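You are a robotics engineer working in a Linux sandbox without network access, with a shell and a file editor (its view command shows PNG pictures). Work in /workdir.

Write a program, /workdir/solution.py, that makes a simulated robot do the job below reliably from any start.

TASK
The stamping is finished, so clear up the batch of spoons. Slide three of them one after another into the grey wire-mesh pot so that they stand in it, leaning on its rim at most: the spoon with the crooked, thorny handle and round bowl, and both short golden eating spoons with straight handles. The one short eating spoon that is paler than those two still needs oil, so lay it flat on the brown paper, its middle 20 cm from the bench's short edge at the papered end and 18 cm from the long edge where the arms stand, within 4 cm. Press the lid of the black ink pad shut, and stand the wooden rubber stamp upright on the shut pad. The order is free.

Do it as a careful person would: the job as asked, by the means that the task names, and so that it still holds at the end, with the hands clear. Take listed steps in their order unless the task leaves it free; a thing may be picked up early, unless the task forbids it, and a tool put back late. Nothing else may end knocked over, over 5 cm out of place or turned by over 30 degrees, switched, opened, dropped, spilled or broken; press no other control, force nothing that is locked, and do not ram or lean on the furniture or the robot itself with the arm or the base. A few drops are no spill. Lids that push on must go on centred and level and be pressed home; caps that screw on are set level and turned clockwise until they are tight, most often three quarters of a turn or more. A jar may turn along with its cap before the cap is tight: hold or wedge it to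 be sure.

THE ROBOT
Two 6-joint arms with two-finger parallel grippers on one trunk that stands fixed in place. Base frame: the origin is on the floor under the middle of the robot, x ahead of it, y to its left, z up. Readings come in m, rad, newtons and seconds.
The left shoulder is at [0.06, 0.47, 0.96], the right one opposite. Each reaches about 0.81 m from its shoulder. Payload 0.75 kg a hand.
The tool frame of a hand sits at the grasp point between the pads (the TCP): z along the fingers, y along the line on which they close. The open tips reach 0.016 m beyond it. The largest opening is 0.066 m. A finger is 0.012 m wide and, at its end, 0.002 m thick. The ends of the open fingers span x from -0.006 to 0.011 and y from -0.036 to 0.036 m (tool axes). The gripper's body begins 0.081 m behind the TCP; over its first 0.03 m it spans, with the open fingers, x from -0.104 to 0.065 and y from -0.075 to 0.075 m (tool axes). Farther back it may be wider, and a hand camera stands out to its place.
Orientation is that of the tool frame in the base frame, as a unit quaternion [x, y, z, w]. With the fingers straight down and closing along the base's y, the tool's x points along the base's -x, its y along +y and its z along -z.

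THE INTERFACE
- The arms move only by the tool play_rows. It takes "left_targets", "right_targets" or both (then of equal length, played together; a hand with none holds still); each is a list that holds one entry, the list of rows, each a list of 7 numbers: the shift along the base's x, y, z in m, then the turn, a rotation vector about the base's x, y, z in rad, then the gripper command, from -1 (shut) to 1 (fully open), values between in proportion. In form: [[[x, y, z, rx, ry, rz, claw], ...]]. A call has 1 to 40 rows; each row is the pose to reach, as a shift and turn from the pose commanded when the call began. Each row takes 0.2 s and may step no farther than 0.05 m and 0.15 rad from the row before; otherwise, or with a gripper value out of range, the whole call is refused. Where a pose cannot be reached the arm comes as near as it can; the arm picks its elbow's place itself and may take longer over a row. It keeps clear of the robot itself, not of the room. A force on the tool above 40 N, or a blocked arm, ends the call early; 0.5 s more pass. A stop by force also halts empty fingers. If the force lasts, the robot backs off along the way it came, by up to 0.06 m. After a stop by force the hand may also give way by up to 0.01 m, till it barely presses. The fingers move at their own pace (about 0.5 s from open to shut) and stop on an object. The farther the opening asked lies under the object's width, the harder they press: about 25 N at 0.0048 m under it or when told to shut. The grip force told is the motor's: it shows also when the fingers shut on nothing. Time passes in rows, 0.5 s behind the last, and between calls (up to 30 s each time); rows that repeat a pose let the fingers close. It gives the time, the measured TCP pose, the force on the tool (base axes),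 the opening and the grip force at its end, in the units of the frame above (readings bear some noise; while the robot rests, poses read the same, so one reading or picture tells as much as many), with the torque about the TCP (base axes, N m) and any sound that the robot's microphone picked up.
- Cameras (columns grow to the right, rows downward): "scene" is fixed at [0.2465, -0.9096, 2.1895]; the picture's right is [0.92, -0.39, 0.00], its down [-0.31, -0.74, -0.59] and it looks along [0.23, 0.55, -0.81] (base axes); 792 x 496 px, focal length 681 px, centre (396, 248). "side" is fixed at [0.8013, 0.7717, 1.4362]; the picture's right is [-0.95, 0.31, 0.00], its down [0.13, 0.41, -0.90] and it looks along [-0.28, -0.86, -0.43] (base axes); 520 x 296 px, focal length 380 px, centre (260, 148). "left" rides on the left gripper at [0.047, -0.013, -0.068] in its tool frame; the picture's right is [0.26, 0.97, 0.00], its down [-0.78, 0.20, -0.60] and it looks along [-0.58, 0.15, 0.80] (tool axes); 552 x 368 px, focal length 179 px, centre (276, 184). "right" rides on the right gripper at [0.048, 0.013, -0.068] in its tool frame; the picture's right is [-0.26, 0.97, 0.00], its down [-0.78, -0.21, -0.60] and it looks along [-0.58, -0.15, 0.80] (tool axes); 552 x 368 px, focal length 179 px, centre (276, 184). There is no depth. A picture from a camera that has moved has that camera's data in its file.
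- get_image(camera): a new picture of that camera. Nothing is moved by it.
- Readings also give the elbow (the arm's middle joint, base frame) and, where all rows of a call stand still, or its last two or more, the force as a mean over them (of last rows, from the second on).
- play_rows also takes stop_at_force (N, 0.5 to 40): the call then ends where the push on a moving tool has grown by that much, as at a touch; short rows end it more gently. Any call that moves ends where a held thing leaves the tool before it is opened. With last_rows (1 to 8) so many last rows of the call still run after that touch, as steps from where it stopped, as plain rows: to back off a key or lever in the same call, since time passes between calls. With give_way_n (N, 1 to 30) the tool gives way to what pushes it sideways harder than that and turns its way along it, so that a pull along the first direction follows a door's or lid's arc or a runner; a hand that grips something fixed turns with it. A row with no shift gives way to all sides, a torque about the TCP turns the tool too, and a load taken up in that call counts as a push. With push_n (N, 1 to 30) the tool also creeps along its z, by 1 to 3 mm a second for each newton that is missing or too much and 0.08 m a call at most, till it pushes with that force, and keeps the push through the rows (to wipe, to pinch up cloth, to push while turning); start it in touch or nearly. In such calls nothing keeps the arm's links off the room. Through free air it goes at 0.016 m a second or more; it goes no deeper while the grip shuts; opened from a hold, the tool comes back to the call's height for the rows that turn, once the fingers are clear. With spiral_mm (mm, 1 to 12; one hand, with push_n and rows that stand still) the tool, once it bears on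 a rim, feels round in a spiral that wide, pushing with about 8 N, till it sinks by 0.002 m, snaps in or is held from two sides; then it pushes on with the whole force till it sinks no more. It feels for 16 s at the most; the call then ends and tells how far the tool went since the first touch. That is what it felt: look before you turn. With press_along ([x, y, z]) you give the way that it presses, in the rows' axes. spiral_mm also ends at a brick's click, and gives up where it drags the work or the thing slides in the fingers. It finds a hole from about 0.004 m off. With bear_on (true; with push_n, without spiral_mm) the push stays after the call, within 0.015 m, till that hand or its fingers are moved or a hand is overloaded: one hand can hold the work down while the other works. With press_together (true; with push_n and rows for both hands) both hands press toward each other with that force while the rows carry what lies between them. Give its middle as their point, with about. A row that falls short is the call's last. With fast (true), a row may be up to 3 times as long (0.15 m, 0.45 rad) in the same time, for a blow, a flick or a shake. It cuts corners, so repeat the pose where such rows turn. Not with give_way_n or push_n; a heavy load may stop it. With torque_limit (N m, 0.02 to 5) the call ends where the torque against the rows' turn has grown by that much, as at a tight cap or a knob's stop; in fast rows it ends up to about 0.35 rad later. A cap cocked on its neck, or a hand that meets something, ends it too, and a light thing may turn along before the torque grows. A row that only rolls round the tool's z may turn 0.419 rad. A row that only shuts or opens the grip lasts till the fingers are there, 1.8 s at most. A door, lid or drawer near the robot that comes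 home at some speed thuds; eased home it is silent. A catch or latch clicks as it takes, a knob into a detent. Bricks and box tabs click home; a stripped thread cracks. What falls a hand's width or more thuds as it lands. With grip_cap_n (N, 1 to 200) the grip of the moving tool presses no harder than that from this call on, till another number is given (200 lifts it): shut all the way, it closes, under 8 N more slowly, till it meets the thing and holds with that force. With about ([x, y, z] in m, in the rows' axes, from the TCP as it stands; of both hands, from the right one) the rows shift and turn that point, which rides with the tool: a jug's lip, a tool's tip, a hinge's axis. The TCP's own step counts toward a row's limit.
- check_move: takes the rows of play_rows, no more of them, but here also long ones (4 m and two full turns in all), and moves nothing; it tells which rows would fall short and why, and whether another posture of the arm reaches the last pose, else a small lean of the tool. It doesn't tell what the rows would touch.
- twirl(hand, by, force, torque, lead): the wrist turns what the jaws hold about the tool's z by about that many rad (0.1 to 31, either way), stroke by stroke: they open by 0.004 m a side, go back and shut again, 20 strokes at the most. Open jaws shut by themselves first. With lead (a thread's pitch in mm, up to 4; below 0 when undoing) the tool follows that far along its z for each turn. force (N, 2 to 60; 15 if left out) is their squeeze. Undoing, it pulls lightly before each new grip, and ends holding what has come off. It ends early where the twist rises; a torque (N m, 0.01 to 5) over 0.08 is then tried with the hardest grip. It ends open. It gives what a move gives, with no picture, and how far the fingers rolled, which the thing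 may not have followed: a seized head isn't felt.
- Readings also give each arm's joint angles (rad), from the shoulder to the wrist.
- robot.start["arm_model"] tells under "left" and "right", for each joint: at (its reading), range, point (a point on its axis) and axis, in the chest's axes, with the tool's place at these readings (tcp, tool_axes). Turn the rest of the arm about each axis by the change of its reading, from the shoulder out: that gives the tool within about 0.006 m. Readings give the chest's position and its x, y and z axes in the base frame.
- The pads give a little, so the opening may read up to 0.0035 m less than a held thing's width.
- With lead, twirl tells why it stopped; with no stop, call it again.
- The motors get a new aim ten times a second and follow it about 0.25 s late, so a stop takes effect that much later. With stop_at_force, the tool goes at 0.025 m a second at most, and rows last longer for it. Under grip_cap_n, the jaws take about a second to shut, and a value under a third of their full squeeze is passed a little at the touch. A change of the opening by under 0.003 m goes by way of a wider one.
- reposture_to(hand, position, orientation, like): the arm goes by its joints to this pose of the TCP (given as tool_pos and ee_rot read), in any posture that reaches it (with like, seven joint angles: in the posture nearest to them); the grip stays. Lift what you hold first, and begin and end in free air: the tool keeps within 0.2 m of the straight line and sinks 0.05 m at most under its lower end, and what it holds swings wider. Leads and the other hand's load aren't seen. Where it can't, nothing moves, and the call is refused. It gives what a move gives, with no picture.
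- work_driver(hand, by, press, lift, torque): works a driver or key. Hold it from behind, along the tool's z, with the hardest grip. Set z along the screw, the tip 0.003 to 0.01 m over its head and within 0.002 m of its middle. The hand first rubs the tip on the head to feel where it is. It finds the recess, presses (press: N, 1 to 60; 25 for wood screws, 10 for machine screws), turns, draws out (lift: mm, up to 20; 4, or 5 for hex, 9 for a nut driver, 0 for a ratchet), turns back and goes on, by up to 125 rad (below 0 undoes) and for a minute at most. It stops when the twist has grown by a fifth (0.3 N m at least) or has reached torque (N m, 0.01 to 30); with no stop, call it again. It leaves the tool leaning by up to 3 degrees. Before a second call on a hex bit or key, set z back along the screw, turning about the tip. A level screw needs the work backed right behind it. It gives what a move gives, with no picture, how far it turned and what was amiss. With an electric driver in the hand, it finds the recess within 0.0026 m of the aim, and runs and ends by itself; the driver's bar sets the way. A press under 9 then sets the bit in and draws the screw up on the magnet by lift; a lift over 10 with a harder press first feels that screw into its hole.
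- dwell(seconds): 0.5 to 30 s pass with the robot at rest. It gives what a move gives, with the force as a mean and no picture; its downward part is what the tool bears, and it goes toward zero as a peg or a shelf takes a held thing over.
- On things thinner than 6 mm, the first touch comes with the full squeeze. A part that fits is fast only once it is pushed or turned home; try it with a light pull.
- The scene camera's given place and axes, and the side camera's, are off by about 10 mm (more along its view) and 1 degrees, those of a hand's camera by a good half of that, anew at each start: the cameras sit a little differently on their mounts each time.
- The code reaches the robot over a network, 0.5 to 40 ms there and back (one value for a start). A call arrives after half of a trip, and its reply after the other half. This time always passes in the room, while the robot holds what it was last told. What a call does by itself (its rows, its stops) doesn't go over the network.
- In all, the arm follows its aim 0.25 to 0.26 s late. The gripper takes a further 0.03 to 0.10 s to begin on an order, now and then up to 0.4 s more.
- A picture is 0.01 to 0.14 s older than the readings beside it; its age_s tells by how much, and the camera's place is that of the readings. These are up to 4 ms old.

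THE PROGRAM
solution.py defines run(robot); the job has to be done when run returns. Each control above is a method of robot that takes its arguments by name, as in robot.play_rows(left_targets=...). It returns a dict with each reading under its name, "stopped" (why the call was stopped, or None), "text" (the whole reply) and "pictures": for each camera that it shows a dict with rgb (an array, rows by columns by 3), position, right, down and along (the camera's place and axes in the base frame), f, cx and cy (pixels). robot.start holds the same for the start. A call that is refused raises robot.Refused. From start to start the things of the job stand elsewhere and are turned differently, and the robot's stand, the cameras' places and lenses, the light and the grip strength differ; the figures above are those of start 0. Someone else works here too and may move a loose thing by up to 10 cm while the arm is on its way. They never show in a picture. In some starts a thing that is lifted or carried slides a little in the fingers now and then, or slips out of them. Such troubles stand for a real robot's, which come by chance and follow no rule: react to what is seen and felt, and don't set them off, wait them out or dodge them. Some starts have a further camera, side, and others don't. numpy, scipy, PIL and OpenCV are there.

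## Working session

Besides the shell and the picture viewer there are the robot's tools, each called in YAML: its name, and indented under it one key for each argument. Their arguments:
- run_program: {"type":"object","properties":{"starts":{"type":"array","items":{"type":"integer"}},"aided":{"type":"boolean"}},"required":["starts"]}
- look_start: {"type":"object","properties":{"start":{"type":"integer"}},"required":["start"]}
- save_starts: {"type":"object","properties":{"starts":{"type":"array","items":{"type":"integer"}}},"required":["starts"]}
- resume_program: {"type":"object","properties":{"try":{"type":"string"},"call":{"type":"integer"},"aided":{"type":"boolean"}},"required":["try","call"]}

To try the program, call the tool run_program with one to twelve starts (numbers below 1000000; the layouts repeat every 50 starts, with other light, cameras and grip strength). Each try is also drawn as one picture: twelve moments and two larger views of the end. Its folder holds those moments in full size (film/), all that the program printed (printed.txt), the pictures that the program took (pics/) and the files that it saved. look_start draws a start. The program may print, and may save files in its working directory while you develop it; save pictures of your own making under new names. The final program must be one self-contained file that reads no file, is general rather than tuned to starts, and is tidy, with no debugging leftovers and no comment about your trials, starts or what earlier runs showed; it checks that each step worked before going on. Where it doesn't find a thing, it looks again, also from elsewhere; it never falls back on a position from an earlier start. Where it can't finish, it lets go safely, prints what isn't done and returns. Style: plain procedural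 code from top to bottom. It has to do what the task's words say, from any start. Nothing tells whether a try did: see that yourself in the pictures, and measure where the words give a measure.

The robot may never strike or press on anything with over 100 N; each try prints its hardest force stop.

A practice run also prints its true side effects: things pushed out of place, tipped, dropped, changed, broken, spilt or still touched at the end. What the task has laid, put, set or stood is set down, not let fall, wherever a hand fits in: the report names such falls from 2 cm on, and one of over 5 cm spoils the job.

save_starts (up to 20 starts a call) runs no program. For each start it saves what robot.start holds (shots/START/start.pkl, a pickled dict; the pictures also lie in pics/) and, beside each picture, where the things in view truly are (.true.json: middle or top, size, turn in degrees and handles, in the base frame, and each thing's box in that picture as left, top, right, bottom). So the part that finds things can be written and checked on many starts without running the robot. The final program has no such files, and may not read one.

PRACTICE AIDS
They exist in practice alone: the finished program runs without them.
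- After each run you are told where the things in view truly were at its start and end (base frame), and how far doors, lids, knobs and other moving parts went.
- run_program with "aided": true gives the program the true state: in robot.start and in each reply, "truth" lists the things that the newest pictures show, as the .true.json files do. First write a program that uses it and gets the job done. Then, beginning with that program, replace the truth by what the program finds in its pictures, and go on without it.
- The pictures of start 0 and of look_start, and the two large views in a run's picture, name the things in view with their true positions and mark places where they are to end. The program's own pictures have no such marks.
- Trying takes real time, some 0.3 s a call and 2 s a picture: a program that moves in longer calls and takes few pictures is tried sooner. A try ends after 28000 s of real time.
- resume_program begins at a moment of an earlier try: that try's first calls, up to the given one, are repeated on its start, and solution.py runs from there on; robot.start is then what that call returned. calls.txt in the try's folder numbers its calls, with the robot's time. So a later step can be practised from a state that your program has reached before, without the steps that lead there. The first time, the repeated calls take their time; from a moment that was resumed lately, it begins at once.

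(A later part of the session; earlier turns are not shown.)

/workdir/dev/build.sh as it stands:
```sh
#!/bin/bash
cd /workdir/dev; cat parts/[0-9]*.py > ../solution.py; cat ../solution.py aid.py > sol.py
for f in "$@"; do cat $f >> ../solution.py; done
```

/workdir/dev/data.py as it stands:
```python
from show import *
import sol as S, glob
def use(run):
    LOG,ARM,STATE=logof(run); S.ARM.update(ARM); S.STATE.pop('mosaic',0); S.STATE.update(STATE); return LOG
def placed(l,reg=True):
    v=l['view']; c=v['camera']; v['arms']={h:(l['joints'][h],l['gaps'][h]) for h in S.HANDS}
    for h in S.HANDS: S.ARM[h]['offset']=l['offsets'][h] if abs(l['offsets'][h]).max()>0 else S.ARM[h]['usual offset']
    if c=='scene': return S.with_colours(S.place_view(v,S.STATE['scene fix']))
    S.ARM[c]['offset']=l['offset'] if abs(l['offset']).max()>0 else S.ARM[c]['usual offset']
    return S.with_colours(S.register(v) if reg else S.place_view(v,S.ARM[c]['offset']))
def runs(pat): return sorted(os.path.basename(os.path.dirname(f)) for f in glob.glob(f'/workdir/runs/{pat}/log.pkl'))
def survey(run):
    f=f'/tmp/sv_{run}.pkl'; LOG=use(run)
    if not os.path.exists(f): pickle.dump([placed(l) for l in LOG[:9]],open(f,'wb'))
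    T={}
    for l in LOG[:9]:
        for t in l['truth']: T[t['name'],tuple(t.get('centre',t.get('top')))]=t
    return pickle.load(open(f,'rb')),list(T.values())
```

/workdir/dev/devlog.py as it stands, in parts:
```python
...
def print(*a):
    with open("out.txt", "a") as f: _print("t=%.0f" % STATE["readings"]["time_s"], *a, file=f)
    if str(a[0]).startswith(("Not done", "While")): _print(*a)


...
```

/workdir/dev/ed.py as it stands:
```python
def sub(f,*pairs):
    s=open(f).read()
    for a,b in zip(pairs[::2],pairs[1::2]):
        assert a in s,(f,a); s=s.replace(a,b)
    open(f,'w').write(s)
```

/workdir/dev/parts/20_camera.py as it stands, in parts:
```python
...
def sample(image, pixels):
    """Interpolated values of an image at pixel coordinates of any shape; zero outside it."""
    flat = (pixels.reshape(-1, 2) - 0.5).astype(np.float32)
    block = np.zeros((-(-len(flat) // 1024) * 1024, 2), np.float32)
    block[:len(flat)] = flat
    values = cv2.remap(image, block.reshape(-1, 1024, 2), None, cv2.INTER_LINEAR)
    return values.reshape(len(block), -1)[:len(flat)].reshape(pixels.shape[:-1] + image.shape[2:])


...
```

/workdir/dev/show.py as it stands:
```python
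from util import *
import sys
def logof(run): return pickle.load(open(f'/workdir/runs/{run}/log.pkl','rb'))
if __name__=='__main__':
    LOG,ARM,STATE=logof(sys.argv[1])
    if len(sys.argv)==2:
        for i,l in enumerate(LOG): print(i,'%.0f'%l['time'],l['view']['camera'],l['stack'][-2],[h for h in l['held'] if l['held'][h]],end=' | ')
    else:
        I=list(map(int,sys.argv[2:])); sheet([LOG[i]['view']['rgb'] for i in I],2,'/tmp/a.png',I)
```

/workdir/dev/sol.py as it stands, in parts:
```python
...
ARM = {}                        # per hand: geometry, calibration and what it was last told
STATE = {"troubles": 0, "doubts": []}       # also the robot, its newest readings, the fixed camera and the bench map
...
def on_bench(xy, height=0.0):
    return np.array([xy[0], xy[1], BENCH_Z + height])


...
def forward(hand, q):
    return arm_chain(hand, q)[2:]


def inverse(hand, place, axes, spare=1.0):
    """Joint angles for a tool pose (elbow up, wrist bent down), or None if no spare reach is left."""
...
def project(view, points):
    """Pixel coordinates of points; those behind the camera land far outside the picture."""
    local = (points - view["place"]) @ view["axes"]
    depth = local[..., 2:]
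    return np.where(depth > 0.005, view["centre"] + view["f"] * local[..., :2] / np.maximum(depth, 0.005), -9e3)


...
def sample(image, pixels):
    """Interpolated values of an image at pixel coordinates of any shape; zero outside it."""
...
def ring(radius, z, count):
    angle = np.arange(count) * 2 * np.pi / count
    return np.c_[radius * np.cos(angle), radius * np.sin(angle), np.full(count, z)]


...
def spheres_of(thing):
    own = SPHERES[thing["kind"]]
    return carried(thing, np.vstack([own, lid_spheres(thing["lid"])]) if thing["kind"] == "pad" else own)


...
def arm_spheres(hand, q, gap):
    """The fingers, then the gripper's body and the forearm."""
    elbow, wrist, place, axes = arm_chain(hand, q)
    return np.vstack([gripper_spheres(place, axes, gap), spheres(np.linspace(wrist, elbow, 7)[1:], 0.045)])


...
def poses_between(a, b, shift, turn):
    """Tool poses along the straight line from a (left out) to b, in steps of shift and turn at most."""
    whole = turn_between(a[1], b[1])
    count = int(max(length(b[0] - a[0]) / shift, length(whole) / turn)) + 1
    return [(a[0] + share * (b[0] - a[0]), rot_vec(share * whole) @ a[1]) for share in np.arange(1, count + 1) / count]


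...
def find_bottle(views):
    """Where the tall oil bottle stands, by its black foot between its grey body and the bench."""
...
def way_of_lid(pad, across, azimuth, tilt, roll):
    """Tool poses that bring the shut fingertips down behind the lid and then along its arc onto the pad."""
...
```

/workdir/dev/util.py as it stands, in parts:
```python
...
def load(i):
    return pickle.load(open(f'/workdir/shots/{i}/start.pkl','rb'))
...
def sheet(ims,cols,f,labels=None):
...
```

```bash
cd /workdir; for s in 19 20 21 22; do echo "== $s"; cat runs/025_start$s/out.txt | cut -c1-260; done
```

```text
== 19
t=49 FOUND pad 0.51[-3 3 0] pot 0.43[-3 3 0] stam 0.60[-4 2 0] thor 0.55[-1 4 0] gold 0.76[-0 2 0] othe 0.60[-4 4 0] pale 0.70[0 2 0] lid 1.7500000000000002
t=49 PLAN pad left  room 5 [-0.02  1.27  0.09  3.06]
t=90   fit pad 0.45[-3 3 0]
t=90     moved 1 mm 1.7500000000000002
t=94   fit pad 0.53[-3 3 0]
t=94     moved 0 mm 1.7500000000000002
t=105   fit pad 0.38[-2 4 0]
t=105     moved 1 mm 0.0
t=112 PLAN stamp left  room 41 [0.01 0.14 3.14]
t=122   fit stam 0.54[-1 1 0]
t=132 DROP stamp 4 10 [0.43 0.24 1.  ]
t=137 Looking again: dropped
t=185   many [('stam', 0.73, [0.37, 0.16])]
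t=185 FOUND pad 0.47[-2 2 0] pot 0.42[-3 3 0] stam 0.73[-4 4 -0 t86/88] thor 0.56[-1 4 0] gold 0.74[0 2 0] othe 0.59[-4 4 0] pale 0.69[-0 2 0] lid 0.0
t=185 PLAN stamp left  room 6 [-1.25  0.12 -0.24]
t=218   fit stam 0.71[-3 3 -0 t86/88]
t=244   held stam 0.70[-3 4 -0 t6/3] [0.67 0.7 ] moved 5 mm 6 deg gap 28
t=244   fit pad 0.43[-1 3 0]
t=267   held stam 0.70[-4 4 0 t4/4] [0.7 0.7] moved 3 mm 3 deg gap 28
t=267   fit pad 0.44[-0 3 0]
t=274   fit pad 0.42[-1 3 0] stays
t=285   fit stam 0.67[-15 -24 0]
t=333   many [('stam', 0.58, [0.54, 0.29])]
t=333 FOUND pad 0.42[-2 2 0] pot 0.43[-3 2 0] stam 0.58[-4 3 0] thor 0.56[-1 4 0] gold 0.76[-0 2 0] othe 0.58[-4 3 0] pale 0.69[0 2 0] lid 0.0
== 20
t=48   many [('pad', 0.37, [0.5, 0.41]), ('pad', 0.2, [0.25, 0.5])]
t=48 FOUND pad 0.37[-1 -1 -2 t0/2] pot 0.48[2 0 0] stam 0.52[3 -0 0] thor 0.56[3 1 0] gold 0.77[3 -1 0] othe 0.62[3 -1 0] pale 0.68[3 -1 0] lid 1.7500000000000002
t=48 PLAN pad left  room 14 [-0.04 -0.1   0.28 -0.55]
t=88   fit pad 0.36[-2 -0 -2 t0/2]
t=88     moved 5 mm 1.7850000000000001
t=92   fit pad 0.43[1 -1 -2 t0/2]
t=92     moved 4 mm 1.7850000000000001
t=97 Looking again: the left arm was stopped: stopped in row 14 (left hand): the force on the tool passed its limit at 40 N (the readings are from after the stop); the commanded pose is now the measured one
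t=147 FOUND pad 0.49[2 -0 -2 t0/2] pot 0.46[2 0 0] stam 0.57[2 -0 0] thor 0.55[3 2 0] gold 0.79[3 -1 0] othe 0.65[4 -0 0] pale 0.72[3 -1 0] lid 1.2600000000000002
t=147 PLAN pad left  room 18 [ 0.    0.97  0.04 -2.59]
t=178   fit pad 0.41[-0 0 -2 t0/2]
t=178     moved 3 mm 1.2600000000000002
t=182   fit pad 0.39[-2 -1 -2 t0/2]
t=182     moved 5 mm 1.2950000000000002
t=187 Looking again: the left arm was stopped: stopped in row 17 (left hand): the force on the tool passed its limit at 52 N (the readings are from after the stop); the commanded pose is now the measured one
t=241 FOUND pad 0.37[5 -1 -2 t0/2] pot 0.49[3 1 0] stam 0.58[3 -0 0] thor 0.57[3 2 0] gold 0.80[3 -1 0] othe 0.64[4 -1 0] pale 0.73[3 -1 0] lid 0.0
t=241 PLAN stamp left  room 49 [0.34 0.   2.26]
t=266   fit stam 0.42[1 1 0]
t=276 DROP stamp 3 7 [0.45 0.38 1.  ]
t=280 Looking again: dropped
t=328   many [('stam', 0.71, [0.36, 0.35])]
t=328 FOUND pad 0.35[4 -1 -2 t0/2] pot 0.48[2 0 0] stam 0.71[4 -1 -0 t86/88] thor 0.57[3 2 0] gold 0.79[3 -1 0] othe 0.65[4 -1 0] pale 0.72[3 -1 0] lid 0.0
t=328 PLAN stamp left  room 19 [-0.62  0.26 -3.11]
t=366   fit stam 0.81[4 -1 -0 t86/88]
t=385   held stam 0.57[1 -1 -3 t2/2] [0.72 0.57] moved 2 mm 3 deg gap 29
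t=385   fit pad 0.32[6 1 -2 t0/2]
t=390   fit pad 0.34[7 0 -2 t0/2] stays
t=401   fit stam 0.63[3 0 -2 t0/2]
t=450 FOUND pad 0.32[4 -1 -2 t0/2] pot 0.48[2 -0 0] stam 0.61[1 -2 -2 t0/2] thor 0.57[3 2 0] gold 0.79[3 -1 0] othe 0.64[4 -1 0] pale 0.71[3 -1 0] lid 0.0
== 21
t=49   many [('pot', 0.42, [0.41, 0.01]), ('pot', 0.21, [0.65, 0.45])]
t=49 FOUND pad 0.53[5 -1 0] pot 0.42[4 -2 0] thor 0.61[3 -1 0] gold 0.82[4 -4 0] othe 0.64[5 -1 0 t0/1] pale 0.75[2 -3 0] lid 1.6800000000000002
t=49 PLAN pad left  room 15 [ 0.01 -1.66  0.2  -3.07]
t=91   fit pad 0.43[6 -1 0]
t=91     moved 5 mm 1.7500000000000002
t=95   fit pad 0.47[6 -1 0]
t=95     moved 1 mm 1.7500000000000002
t=106   fit pad 0.37[6 -4 0]
t=106     moved 8 mm 0.0
t=112 Looking again: what is left to do is out of sight or out of reach
t=158   many [('stam', 0.68, [0.35, 0.3]), ('stam', 0.44, [0.73, 0.6])]
t=158 FOUND pad 0.36[6 -3 0] pot 0.38[5 -2 0] thor 0.60[3 -2 0] gold 0.82[4 -5 0] othe 0.64[5 -1 0 t0/1] pale 0.74[2 -3 0] stam 0.68[5 -1 0] lid 0.0
t=158 PLAN stamp left  room 49 [-1.39  0.    0.3 ]
t=192   fit stam 0.40[3 0 0]
t=202 DROP stamp 3 7 [0.35 0.26 1.  ]
t=206 Looking again: dropped
t=253   many [('stam', 0.64, [0.34, 0.31]), ('stam', 0.52, [0.28, 0.32]), ('stam', 0.5, [0.35, 0.32]), ('stam', 0.45, [0.3, 0.31])]
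t=253 FOUND pad 0.41[7 -3 0] pot 0.42[4 -2 0] thor 0.62[3 -1 0] gold 0.84[4 -4 0] othe 0.63[5 -1 0 t0/1] pale 0.77[2 -3 0] stam 0.64[6 -3 1 t107/108] lid 0.0
t=253 PLAN stamp left  room 11 [-1.22  0.4   3.14]
t=290   fit stam 0.67[6 -1 1 t107/108]
t=313   held stam 0.67[6 -1 1 t3/2] [0.65 0.67] moved 3 mm 4 deg gap 29
t=313   fit pad 0.37[10 -4 0]
t=336   held stam 0.66[6 0 1 t3/5] [0.65 0.66] moved 3 mm 4 deg gap 29
t=336   fit pad 0.34[11 -4 0]
t=342   fit pad 0.37[10 -4 0] stays
t=354   fit stam 0.68[5 -3 0]
t=402 FOUND pad 0.41[7 -3 0] pot 0.42[4 -2 0] thor 0.61[3 -1 0] gold 0.84[4 -4 0] othe 0.64[5 -1 0 t0/1] pale 0.76[2 -3 0] stam 0.66[4 -1 0] lid 0.0
== 22
t=48 FOUND pad 0.55[-0 1 0] pot 0.38[0 1 0] stam 0.66[1 1 0] thor 0.63[1 4 0] gold 0.81[2 2 0] othe 0.62[2 3 0 t0/1] pale 0.77[2 2 0] lid 1.6800000000000002
t=48 PLAN pad left  room 17 [ 0.   -1.07  0.25  3.13]
t=92   fit pad 0.58[1 2 0]
t=92     moved 3 mm 1.715
t=95   fit pad 0.43[-0 0 0]
t=95     moved 4 mm 1.715
t=107   fit pad 0.44[-0 -1 0]
t=107     moved 5 mm 0.0
t=113 PLAN stamp left  room 49 [-2.03  0.    0.1 ]
t=128   fit stam 0.45[1 3 0]
t=138 DROP stamp 4 9 [0.38 0.27 1.  ]
t=143 Looking again: dropped
t=189   many [('stam', 0.76, [0.38, 0.34]), ('stam', 0.44, [0.31, 0.3])]
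t=189 FOUND pad 0.45[2 -1 0] pot 0.38[0 1 0] stam 0.76[2 1 -0 t86/88] thor 0.62[2 4 0] gold 0.81[2 2 0] othe 0.65[2 3 0 t0/1] pale 0.78[2 2 0] lid 0.0
t=189 PLAN stamp left  room 19 [-0.16  0.27 -3.08]
t=226   fit stam 0.80[2 0 -0 t86/88]
t=249   held stam 0.72[1 1 -2 t3/3] [0.73 0.72] moved 2 mm 4 deg gap 30
t=249   fit pad 0.38[2 -3 0]
t=255   fit pad 0.41[0 -1 0] stays
t=266   fit stam 0.68[-0 1 0]
t=312 FOUND pad 0.40[1 -1 0] pot 0.38[0 1 0] stam 0.59[-0 2 0] thor 0.62[2 4 0] gold 0.81[2 2 0] othe 0.65[2 3 0 t0/1] pale 0.78[2 2 0] lid 0.0
```

View /workdir/runs/025_start20/film.png

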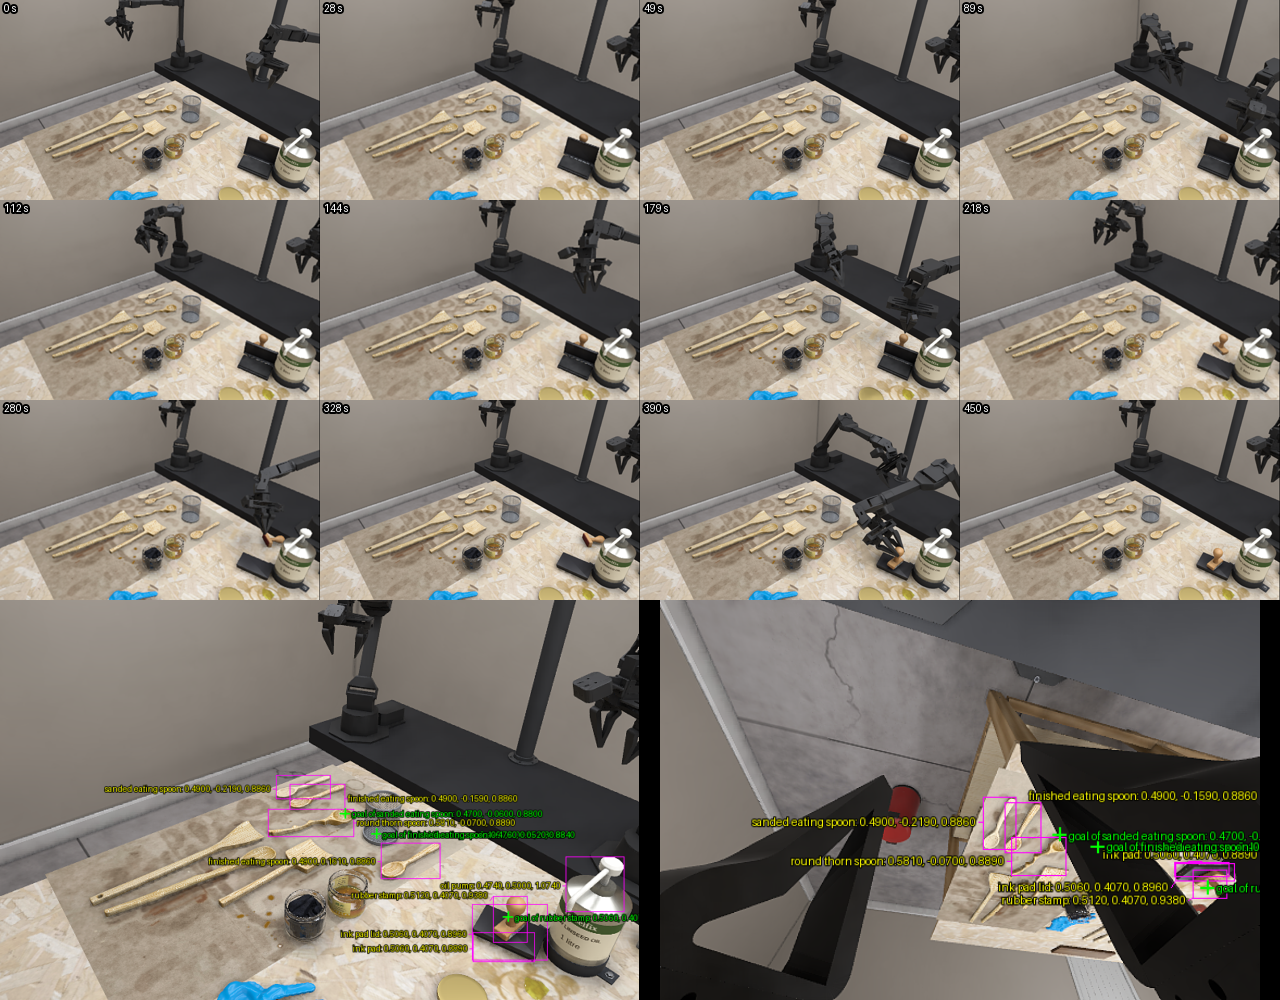

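```bash
cd /workdir/dev; cat > /tmp/e.py <<'E'
from data import *
np.set_printoptions(precision=3,suppress=True,linewidth=200)
for run,items in (('025_start20',[(92,[-0.04,-0.1,0.28,-0.55],14),(182,[0,0.97,0.04,-2.59],17)]),('025_start22',[(95,[0,-1.07,0.25,3.13],99)])):
    LOG=use(run)
    M=pickle.load(open(f'/workdir/runs/{run}/moves.pkl','rb'))
    print(run,[(round(m[0]),m[4][-2],t['now']) for m in M for t in (m[6] or []) if t['name']=='oil pump' and abs(t['now'])>0.0002])
    print([ (t['centre'],t['handles']) for l in LOG for t in l['truth'] if t['name']=='oil pump'][0], LOG[12]['world']['bottle']['place'])
    for t,ch,row in items:
        l=[l for l in LOG if abs(l['time']-t)<1][-1]; W=l['world']; S.ARM['left']['offset']=l['offsets']['left']
        way=S.way_of_lid(W['pad'],*ch)
        start=S.forward('left',l['joints']['left']+l['offsets']['left'])
        poses=[p for a,b in zip([start]+way[2:],way[2:]) for p in S.poses_between(a,b,0.007,0.028)]
        B=S.spheres_of(W['bottle'])
        print('rows',len(poses))
        for k in range(0,len(poses),3):
            p=poses[k]; q=S.inverse('left',*p,0.0); A=S.arm_spheres('left',q,0)
            D=S.cdist(A[:,:3],B[:,:3])-A[:,3:]-B[:,3]; i,j=np.unravel_index(D.argmin(),D.shape)
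            head=W['bottle']['place']+(0,0,.206)
            print(k,'room %.3f'%D.min(),i,j,'head in tool',(head-p[0])@p[1]*1000,'nozzle end',(head+(0.07,0,-0.01)-p[0])@p[1]*1000, q)
E
python3 - < /tmp/e.py; grep -h "oil pump slides" /workdir/runs/0[12]*/printed.txt 2>/dev/null | head -3; ls /workdir/runs/025_start20
```

```text
025_start20 [(92, 'glide', 0.0026)]
([0.474, 0.5, 1.074], [[0.45, 0.5, 1.086]]) [0.68  0.428 0.88 ]
rows 25
0 room 0.141 29 6 head in tool [-261.525 -117.814  -53.335] nozzle end [-320.211 -144.261  -24.068] [ 0.136 -0.096  2.072 -0.013  0.879  0.576]
3 room 0.129 29 6 head in tool [-243.212 -121.643  -55.257] nozzle end [-301.575 -149.229  -26.398] [ 0.111 -0.056  2.012 -0.004  0.906  0.563]
6 room 0.118 29 6 head in tool [-228.962 -119.886  -55.374] nozzle end [-287.325 -147.472  -26.515] [ 0.092 -0.021  1.959  0.003  0.924  0.541]
9 room 0.107 29 6 head in tool [-214.978 -118.603  -59.169] nozzle end [-273.341 -146.188  -30.31 ] [0.075 0.02  1.909 0.009 0.932 0.521]
12 room 0.096 29 6 head in tool [-202.242 -117.9    -66.514] nozzle end [-260.604 -145.485  -37.655] [0.059 0.065 1.867 0.014 0.93  0.502]
15 room 0.087 29 6 head in tool [-191.702 -117.847  -77.   ] nozzle end [-250.065 -145.432  -48.142] [0.045 0.11  1.835 0.019 0.917 0.486]
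18 room 0.080 29 6 head in tool [-184.184 -118.463  -89.943] nozzle end [-242.547 -146.049  -61.084] [0.035 0.153 1.816 0.023 0.893 0.473]
21 room 0.076 29 4 head in tool [-180.297 -119.716 -104.431] nozzle end [-238.66  -147.302  -75.572] [0.028 0.19  1.811 0.026 0.861 0.464]
24 room 0.069 29 4 head in tool [-180.363 -121.519 -119.402] nozzle end [-238.726 -149.104  -90.543] [0.025 0.221 1.822 0.028 0.82  0.459]
rows 17
0 room 0.115 26 4 head in tool [ 217.448   53.099 -115.247] nozzle end [ 281.179   81.471 -103.7  ] [ 0.207  0.196  1.639 -0.038  1.292 -2.51 ]
3 room 0.097 26 4 head in tool [ 199.408   53.19  -120.807] nozzle end [ 263.002   81.857 -109.232] [ 0.184  0.248  1.581 -0.038  1.296 -2.529]
6 room 0.082 26 4 head in tool [ 185.136   51.708 -126.955] nozzle end [ 248.73    80.375 -115.381] [ 0.167  0.294  1.533 -0.038  1.298 -2.546]
9 room 0.068 26 4 head in tool [ 173.307   50.353 -137.302] nozzle end [ 236.901   79.021 -125.728] [ 0.155  0.338  1.501 -0.038  1.286 -2.558]
12 room 0.057 26 4 head in tool [ 164.361   49.202 -150.354] nozzle end [ 227.955   77.869 -138.779] [ 0.145  0.378  1.484 -0.038  1.263 -2.567]
15 room 0.051 26 4 head in tool [ 159.862   48.413 -165.606] nozzle end [ 223.456   77.081 -154.031] [ 0.14   0.408  1.488 -0.038  1.228 -2.571]
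025_start22 [(256, 'glide', 0.0016)]
([0.475, 0.45, 1.074], [[0.45, 0.45, 1.086]]) [0.676 0.384 0.88 ]
rows 24
0 room 0.149 20 4 head in tool [  99.652 -256.99  -111.286] nozzle end [ 130.664 -317.932  -93.279] [0.317 0.042 1.901 0.198 1.024 2.315]
3 room 0.143 20 4 head in tool [  82.123 -255.924 -112.137] nozzle end [ 112.922 -316.975  -94.133] [0.344 0.079 1.842 0.192 1.04  2.345]
6 room 0.137 20 4 head in tool [  63.879 -255.403 -114.549] nozzle end [  94.679 -316.454  -96.545] [0.374 0.12  1.78  0.183 1.055 2.382]
9 room 0.133 20 4 head in tool [  51.025 -254.999 -120.006] nozzle end [  81.825 -316.05  -102.002] [0.396 0.157 1.738 0.178 1.057 2.406]
12 room 0.129 20 4 head in tool [  39.821 -254.609 -128.582] nozzle end [  70.621 -315.66  -110.578] [0.415 0.195 1.704 0.175 1.049 2.426]
15 room 0.127 20 4 head in tool [  31.057 -254.259 -139.793] nozzle end [  61.856 -315.31  -121.789] [0.431 0.233 1.68  0.173 1.033 2.44 ]
18 room 0.125 20 4 head in tool [  25.375 -253.974 -152.935] nozzle end [  56.175 -315.025 -134.931] [0.443 0.269 1.668 0.173 1.007 2.448]
21 room 0.124 20 4 head in tool [  23.207 -253.775 -167.139] nozzle end [  54.007 -314.826 -149.135] [0.45  0.299 1.67  0.175 0.975 2.45 ]
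calls.txt
film
film.png
log.pkl
moves.pkl
out.txt
pics
printed.txt
solution.py
```

```bash
cd /workdir/dev && cat > t_bottle.py <<'E'
from data import *
import sys,time
for run in runs('01[3-5]*')+runs('02[3-9]*')+runs('0[3-9]*'):
    try: V,T=survey(run)
    except Exception as e: print(run,'skip',e); continue
    pump=[t for t in T if t['name']=='oil pump']
    paper=[t for t in T if t['name'].startswith('paper')][0]
    true=np.array(paper['top'][:2])+(-.44,-.24)+(.155,.76)
    t0=time.time(); p=S.find_bottle(V)
    print(run,np.round(1000*(p[:2]-true)), np.round(1000*(np.array(pump[0]['centre'][:2])-(.029,0)-true)) if pump else None,'%.1fs'%(time.time()-t0),flush=True)
E
python3 t_bottle.py; python3 show.py 025_start20 4 5 6 7 3 8
```

```text
Traceback (most recent call last):
  File "/workdir/dev/t_bottle.py", line 9, in <module>
    t0=time.time(); p=S.find_bottle(V)
                      ~~~~~~~~~~~~~^^^
  File "/workdir/dev/sol.py", line 1034, in find_bottle
    places = plane(GRID[::2, ::2])[in_work_area(GRID[::2, ::2], 0.06)]
                                   ~~~~~~~~~~~~^^^^^^^^^^^^^^^^^^^^^^
  File "/workdir/dev/sol.py", line 1028, in in_work_area
    offsets = points[..., :2] - STATE["corner"]
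                                ~~~~~^^^^^^^^^^
KeyError: 'corner'
```

View /tmp/a.png

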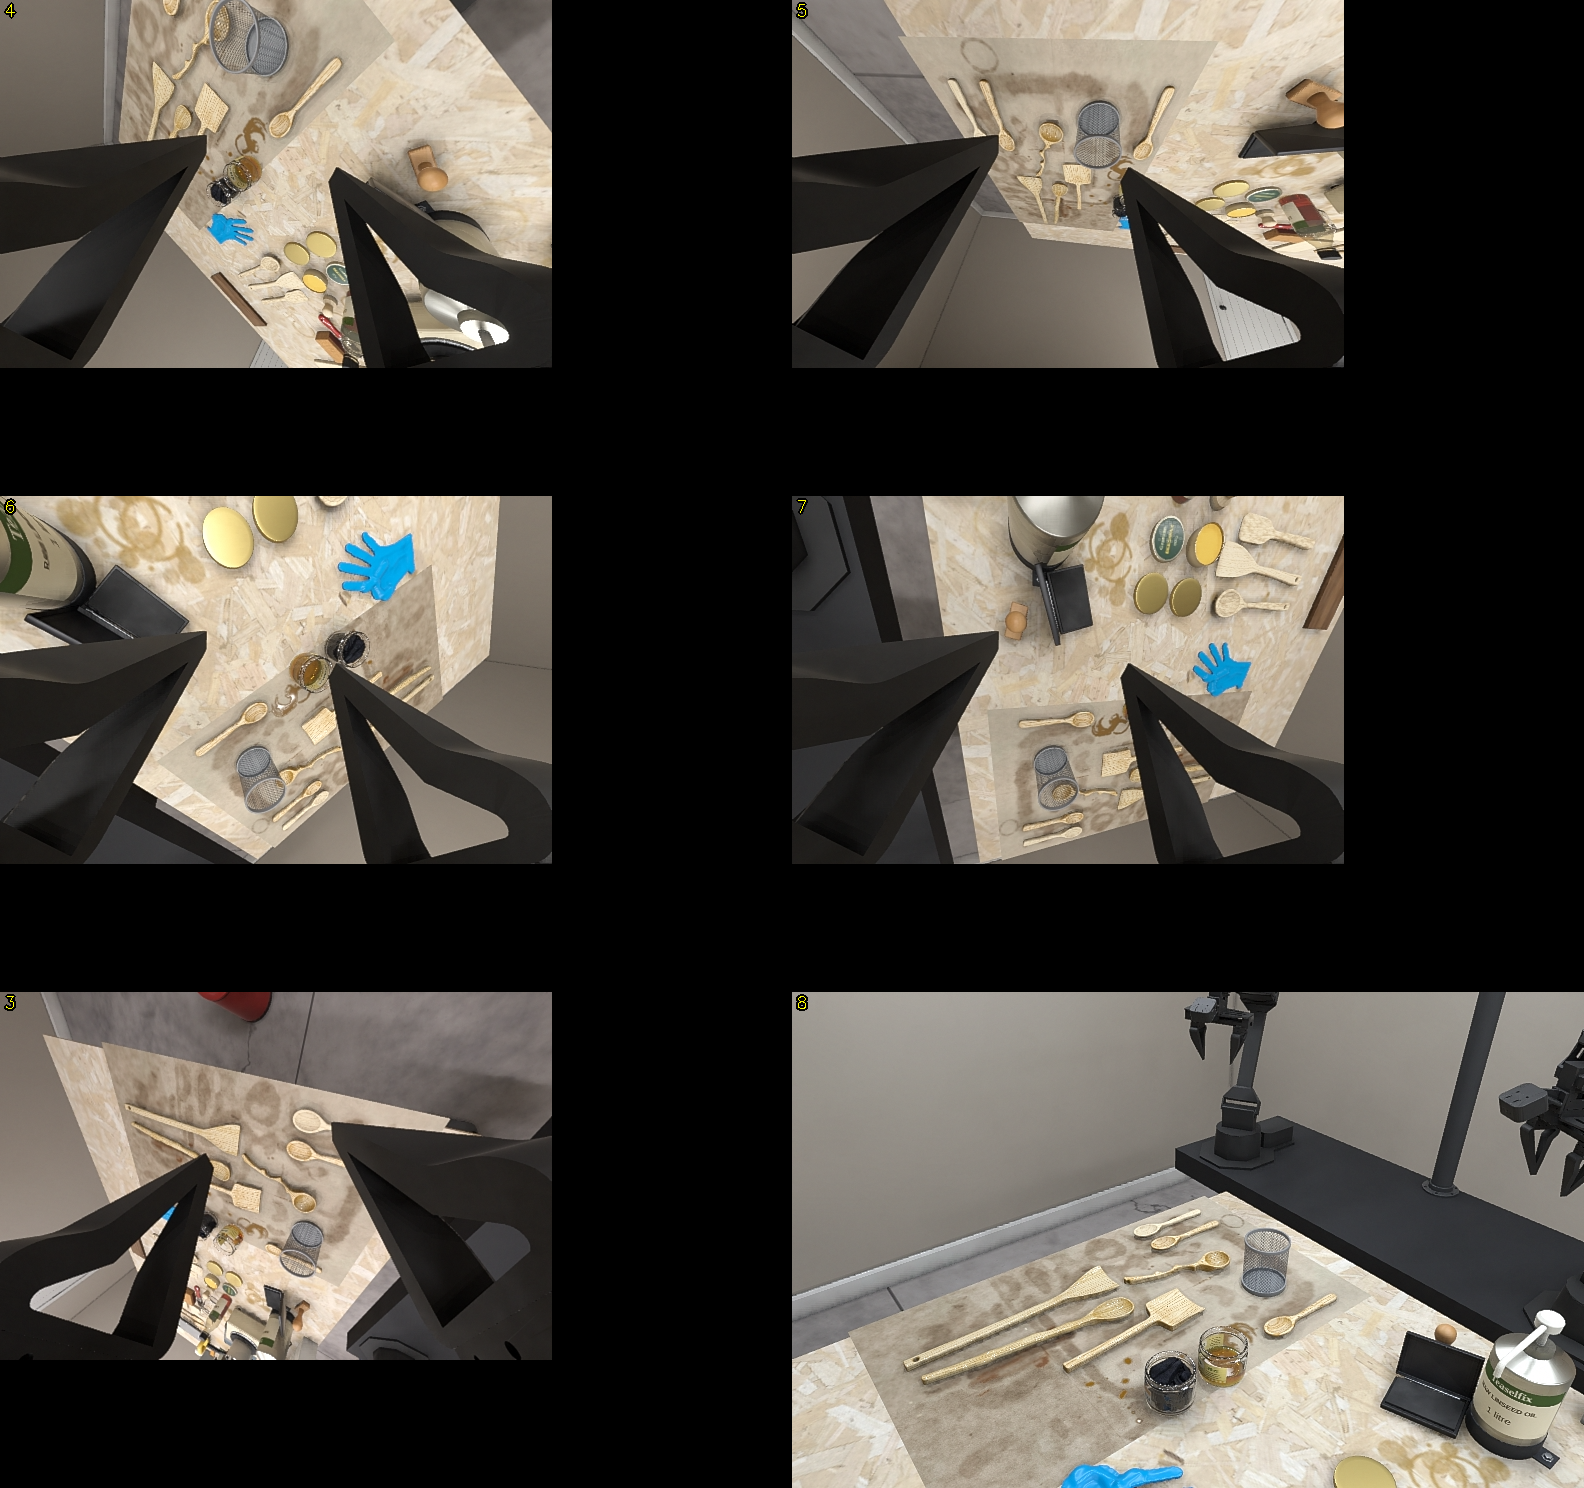

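```bash
cd /workdir/dev && cat > t_bottle.py <<'E'
from data import *
import sys,time
def all_surveys():
    for run in runs('01[3-5]*')+runs('02[3-9]*')+runs('0[3-9]*'):
        try: V,T=survey(run)
        except Exception as e: print(run,'skip',e); continue
        paper=[t for t in T if t['name'].startswith('paper')]
        if not paper: continue
        S.STATE['corner']=np.array(paper[0]['top'][:2])+(-.44,-.24)
        yield run,V,T,S.STATE['corner']+(.155,.76)
if __name__=='__main__':
  for run,V,T,true in all_surveys():
    pump=[t for t in T if t['name']=='oil pump']
    t0=time.time(); p=S.find_bottle(V)
    print(run,np.round(1000*(p[:2]-true)), np.round(1000*(np.array(pump[0]['centre'][:2])-(.029,0)-true)) if pump else None,'%.1fs'%(time.time()-t0),np.round(V[0]['place'] if V[0]['camera']=='scene' else V[-1]['place'],2),flush=True)
E
python3 t_bottle.py
cat > /tmp/e.py <<'E'
from t_bottle import *
np.set_printoptions(precision=2,suppress=True,linewidth=200)
zs=np.arange(0,0.215,0.006); acc=[[] for z in zs]
out=S.ring(1,0,36)
for run,V,T,true in all_surveys():
    c=S.on_bench(true)
    for v in V:
        ray=v['place']-c-0.06*S.UP; f=out@ray/np.linalg.norm(ray)
        o=out[f>0.35]
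        for k,z in enumerate(zs):
            if z>0.14: break
            s=S.sample(v['colours'],S.project(v,c+0.046*o+z*S.UP)); s=s[s[:,3]>.99]
            acc[k]+=list(s[:,:3])
for z,a in zip(zs,acc):
    if a: print('%.3f'%z,len(a),*np.percentile(a,[20,50,80],axis=0).T)
E
python3 - < /tmp/e.py
```

```text
013_start1 [7. 8.] [1. 0.] 3.0s [1.02 0.39 1.9 ]
013_start10 [-1.  0.] [0. 0.] 2.9s [ 1.51 -0.49  1.55]
013_start11 [9. 4.] [0. 0.] 3.0s [ 1.6  -0.05  1.57]
013_start4 [-1.  4.] [1. 0.] 3.1s [ 1.49 -0.08  1.55]
013_start5 [3. 8.] [0. 0.] 3.0s [0.9  0.57 1.66]
013_start7 [-3.  6.] [1. 0.] 3.0s [1.1  0.41 1.81]
014_start1 [ 7. 12.] [1. 0.] 2.8s [1.02 0.39 1.9 ]
014_start12 [-1.  2.] [1. 0.] 2.7s [ 1.18 -0.75  1.73]
014_start4 [-1.  4.] [1. 0.] 2.4s [ 1.49 -0.08  1.55]
014_start8 [5. 0.] [1. 0.] 2.6s [ 1.58 -0.47  1.58]
015_start18 [15. -6.] [1. 0.] 2.7s [1.24 0.3  1.7 ]
015_start28 [ 7. -4.] [0. 0.] 2.9s [ 1.28 -0.01  1.85]
015_start40 [227. -62.] [1. 0.] 2.9s [1.31 0.37 1.64]
015_start46 [5. 2.] [0. 0.] 2.8s [-0.02 -1.03  1.91]
015_start48 [ 9. -4.] [0. 0.] 2.8s [0.81 0.61 1.82]
015_start7 [1. 2.] [1. 0.] 2.9s [1.1  0.41 1.81]
023_start14 [-1.  2.] [1. 0.] 2.6s [0.96 0.37 1.87]
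023_start15 [11.  0.] [0. 0.] 2.9s [ 0.99 -0.82  1.79]
023_start46 [5. 6.] [0. 0.] 3.1s [-0.02 -1.03  1.91]
023_start48 [ 9. -8.] [0. 0.] 2.5s [0.81 0.61 1.82]
024_start16 [ 3. -8.] [0. 0.] 2.6s [ 0.34 -0.94  1.73]
024_start17 [7. 2.] [0. 0.] 3.0s [1.12 0.28 1.88]
024_start19 [-3.  2.] [1. 0.] 2.8s [1.2  0.35 1.81]
025_start19 [-3.  2.] [1. 0.] 2.9s [1.2  0.35 1.81]
025_start20 [235. -72.] [0. 0.] 3.0s [1.16 0.67 1.56]
025_start21 [11. -2.] [0. 0.] 2.9s [1.19 0.48 1.61]
025_start22 [231. -66.] [1. 0.] 2.6s [ 0.15 -0.8   1.76]Traceback (most recent call last):
  File "<stdin>", line 12, in <module>
  File "/workdir/dev/sol.py", line 236, in sample
    values = cv2.remap(image, block.reshape(-1, 1024, 2), None, cv2.INTER_LINEAR)
cv2.error: OpenCV(4.12.0) /io/opencv/modules/imgproc/src/imgwarp.cpp:1703: error: (-215:Assertion failed) !_map1.empty() in function 'remap'
```

```bash
cd /workdir/dev && python3 - <<'E'
from ed import sub
sub('parts/20_camera.py','block = np.zeros((-(-len(flat) // 1024) * 1024, 2), np.float32)','block = np.zeros(((len(flat) // 1024 + 1) * 1024, 2), np.float32)',
'return values.reshape(len(block), -1)','return values.reshape(len(block), -1)')
E
./build.sh; python3 - < /tmp/e.py; cat > /tmp/e2.py <<'E'
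from t_bottle import *
import cv2
ims=[]
for run,V,T,true in all_surveys():
    if run not in ('025_start20','025_start22','014_start8','015_start40','023_start46','013_start5','024_start16','015_start18'): continue
    v=[v for v in V if v['camera']=='scene'][0]; c=S.on_bench(true)
    p=S.project(v,c+0.1*S.UP); K=3
    im=cv2.resize(cv2.getRectSubPix(v['rgb'],(130,170),(float(p[0])-.5,float(p[1])-.5)),None,fx=K,fy=K,interpolation=cv2.INTER_CUBIC)
    for z,r in ((0,.046),(.02,.046),(.1,.046),(.12,.046),(.206,.015)):
        for q in S.project(v,c+S.ring(r,z,24)): cv2.circle(im,tuple(np.int32((q-p+(65,85))*K)),1,(255,0,0),-1)
    for q in S.project(v,c+[(x,0,.195) for x in np.arange(-.02,.1,.02)]): cv2.circle(im,tuple(np.int32((q-p+(65,85))*K)),2,(0,0,255),-1)
    ims.append(im)
sheet(ims,4,'/tmp/a.png',list(range(len(ims))))
E
python3 - < /tmp/e2.py
```

```text
0.000 2042 [3.81 4.33 4.78] [-0.01  0.08  0.16] [-0.01  0.04  0.07]
0.006 2022 [3.6  3.81 4.18] [-0.03  0.05  0.15] [-0.02  0.02  0.07]
0.012 1985 [3.65 3.81 4.05] [-0.03  0.03  0.12] [-0.02  0.01  0.06]
0.018 1949 [3.72 3.87 4.15] [-0.02  0.04  0.13] [-0.02  0.01  0.06]
0.024 1907 [3.87 4.1  4.5 ] [0.03 0.11 0.18] [-0.    0.03  0.08]
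0.030 1885 [4.4  4.62 4.78] [0.11 0.17 0.22] [0.02 0.06 0.09]
0.036 1886 [4.6  4.77 4.92] [0.12 0.19 0.24] [0.02 0.06 0.1 ]
0.042 1886 [4.71 4.85 5.  ] [0.13 0.2  0.24] [0.02 0.06 0.09]
0.048 1890 [4.75 4.88 5.04] [0.13 0.2  0.24] [0.02 0.06 0.09]
0.054 1893 [4.75 4.89 5.04] [0.13 0.2  0.24] [0.03 0.06 0.09]
0.060 1878 [4.75 4.89 5.04] [0.13 0.2  0.24] [0.03 0.06 0.09]
0.066 1840 [4.75 4.88 5.03] [0.13 0.2  0.24] [0.03 0.06 0.09]
0.072 1803 [4.73 4.87 5.02] [0.13 0.2  0.24] [0.03 0.06 0.09]
0.078 1765 [4.7  4.85 5.01] [0.13 0.2  0.24] [0.02 0.06 0.09]
0.084 1734 [4.63 4.82 4.99] [0.13 0.2  0.25] [0.02 0.06 0.09]
0.090 1703 [4.61 4.81 4.99] [0.13 0.2  0.25] [0.02 0.05 0.09]
0.096 1652 [4.52 4.76 4.95] [0.14 0.2  0.26] [0.   0.05 0.08]
0.102 1599 [4.28 4.58 4.8 ] [0.15 0.22 0.33] [-0.05  0.02  0.07]
0.108 1545 [4.06 4.45 4.74] [0.15 0.24 0.42] [-0.15  0.01  0.07]
0.114 1494 [4.09 4.45 4.75] [0.15 0.23 0.39] [-0.13  0.02  0.08]
0.120 1443 [4.38 4.6  4.79] [0.13 0.21 0.29] [-0.01  0.04  0.09]
0.126 1403 [4.51 4.71 4.84] [0.12 0.19 0.24] [0.02 0.06 0.09]
0.132 1345 [4.52 4.71 4.87] [0.08 0.17 0.23] [0.01 0.05 0.09]
0.138 1282 [4.7  4.98 5.27] [0.01 0.08 0.16] [-0.02  0.02  0.06]
```

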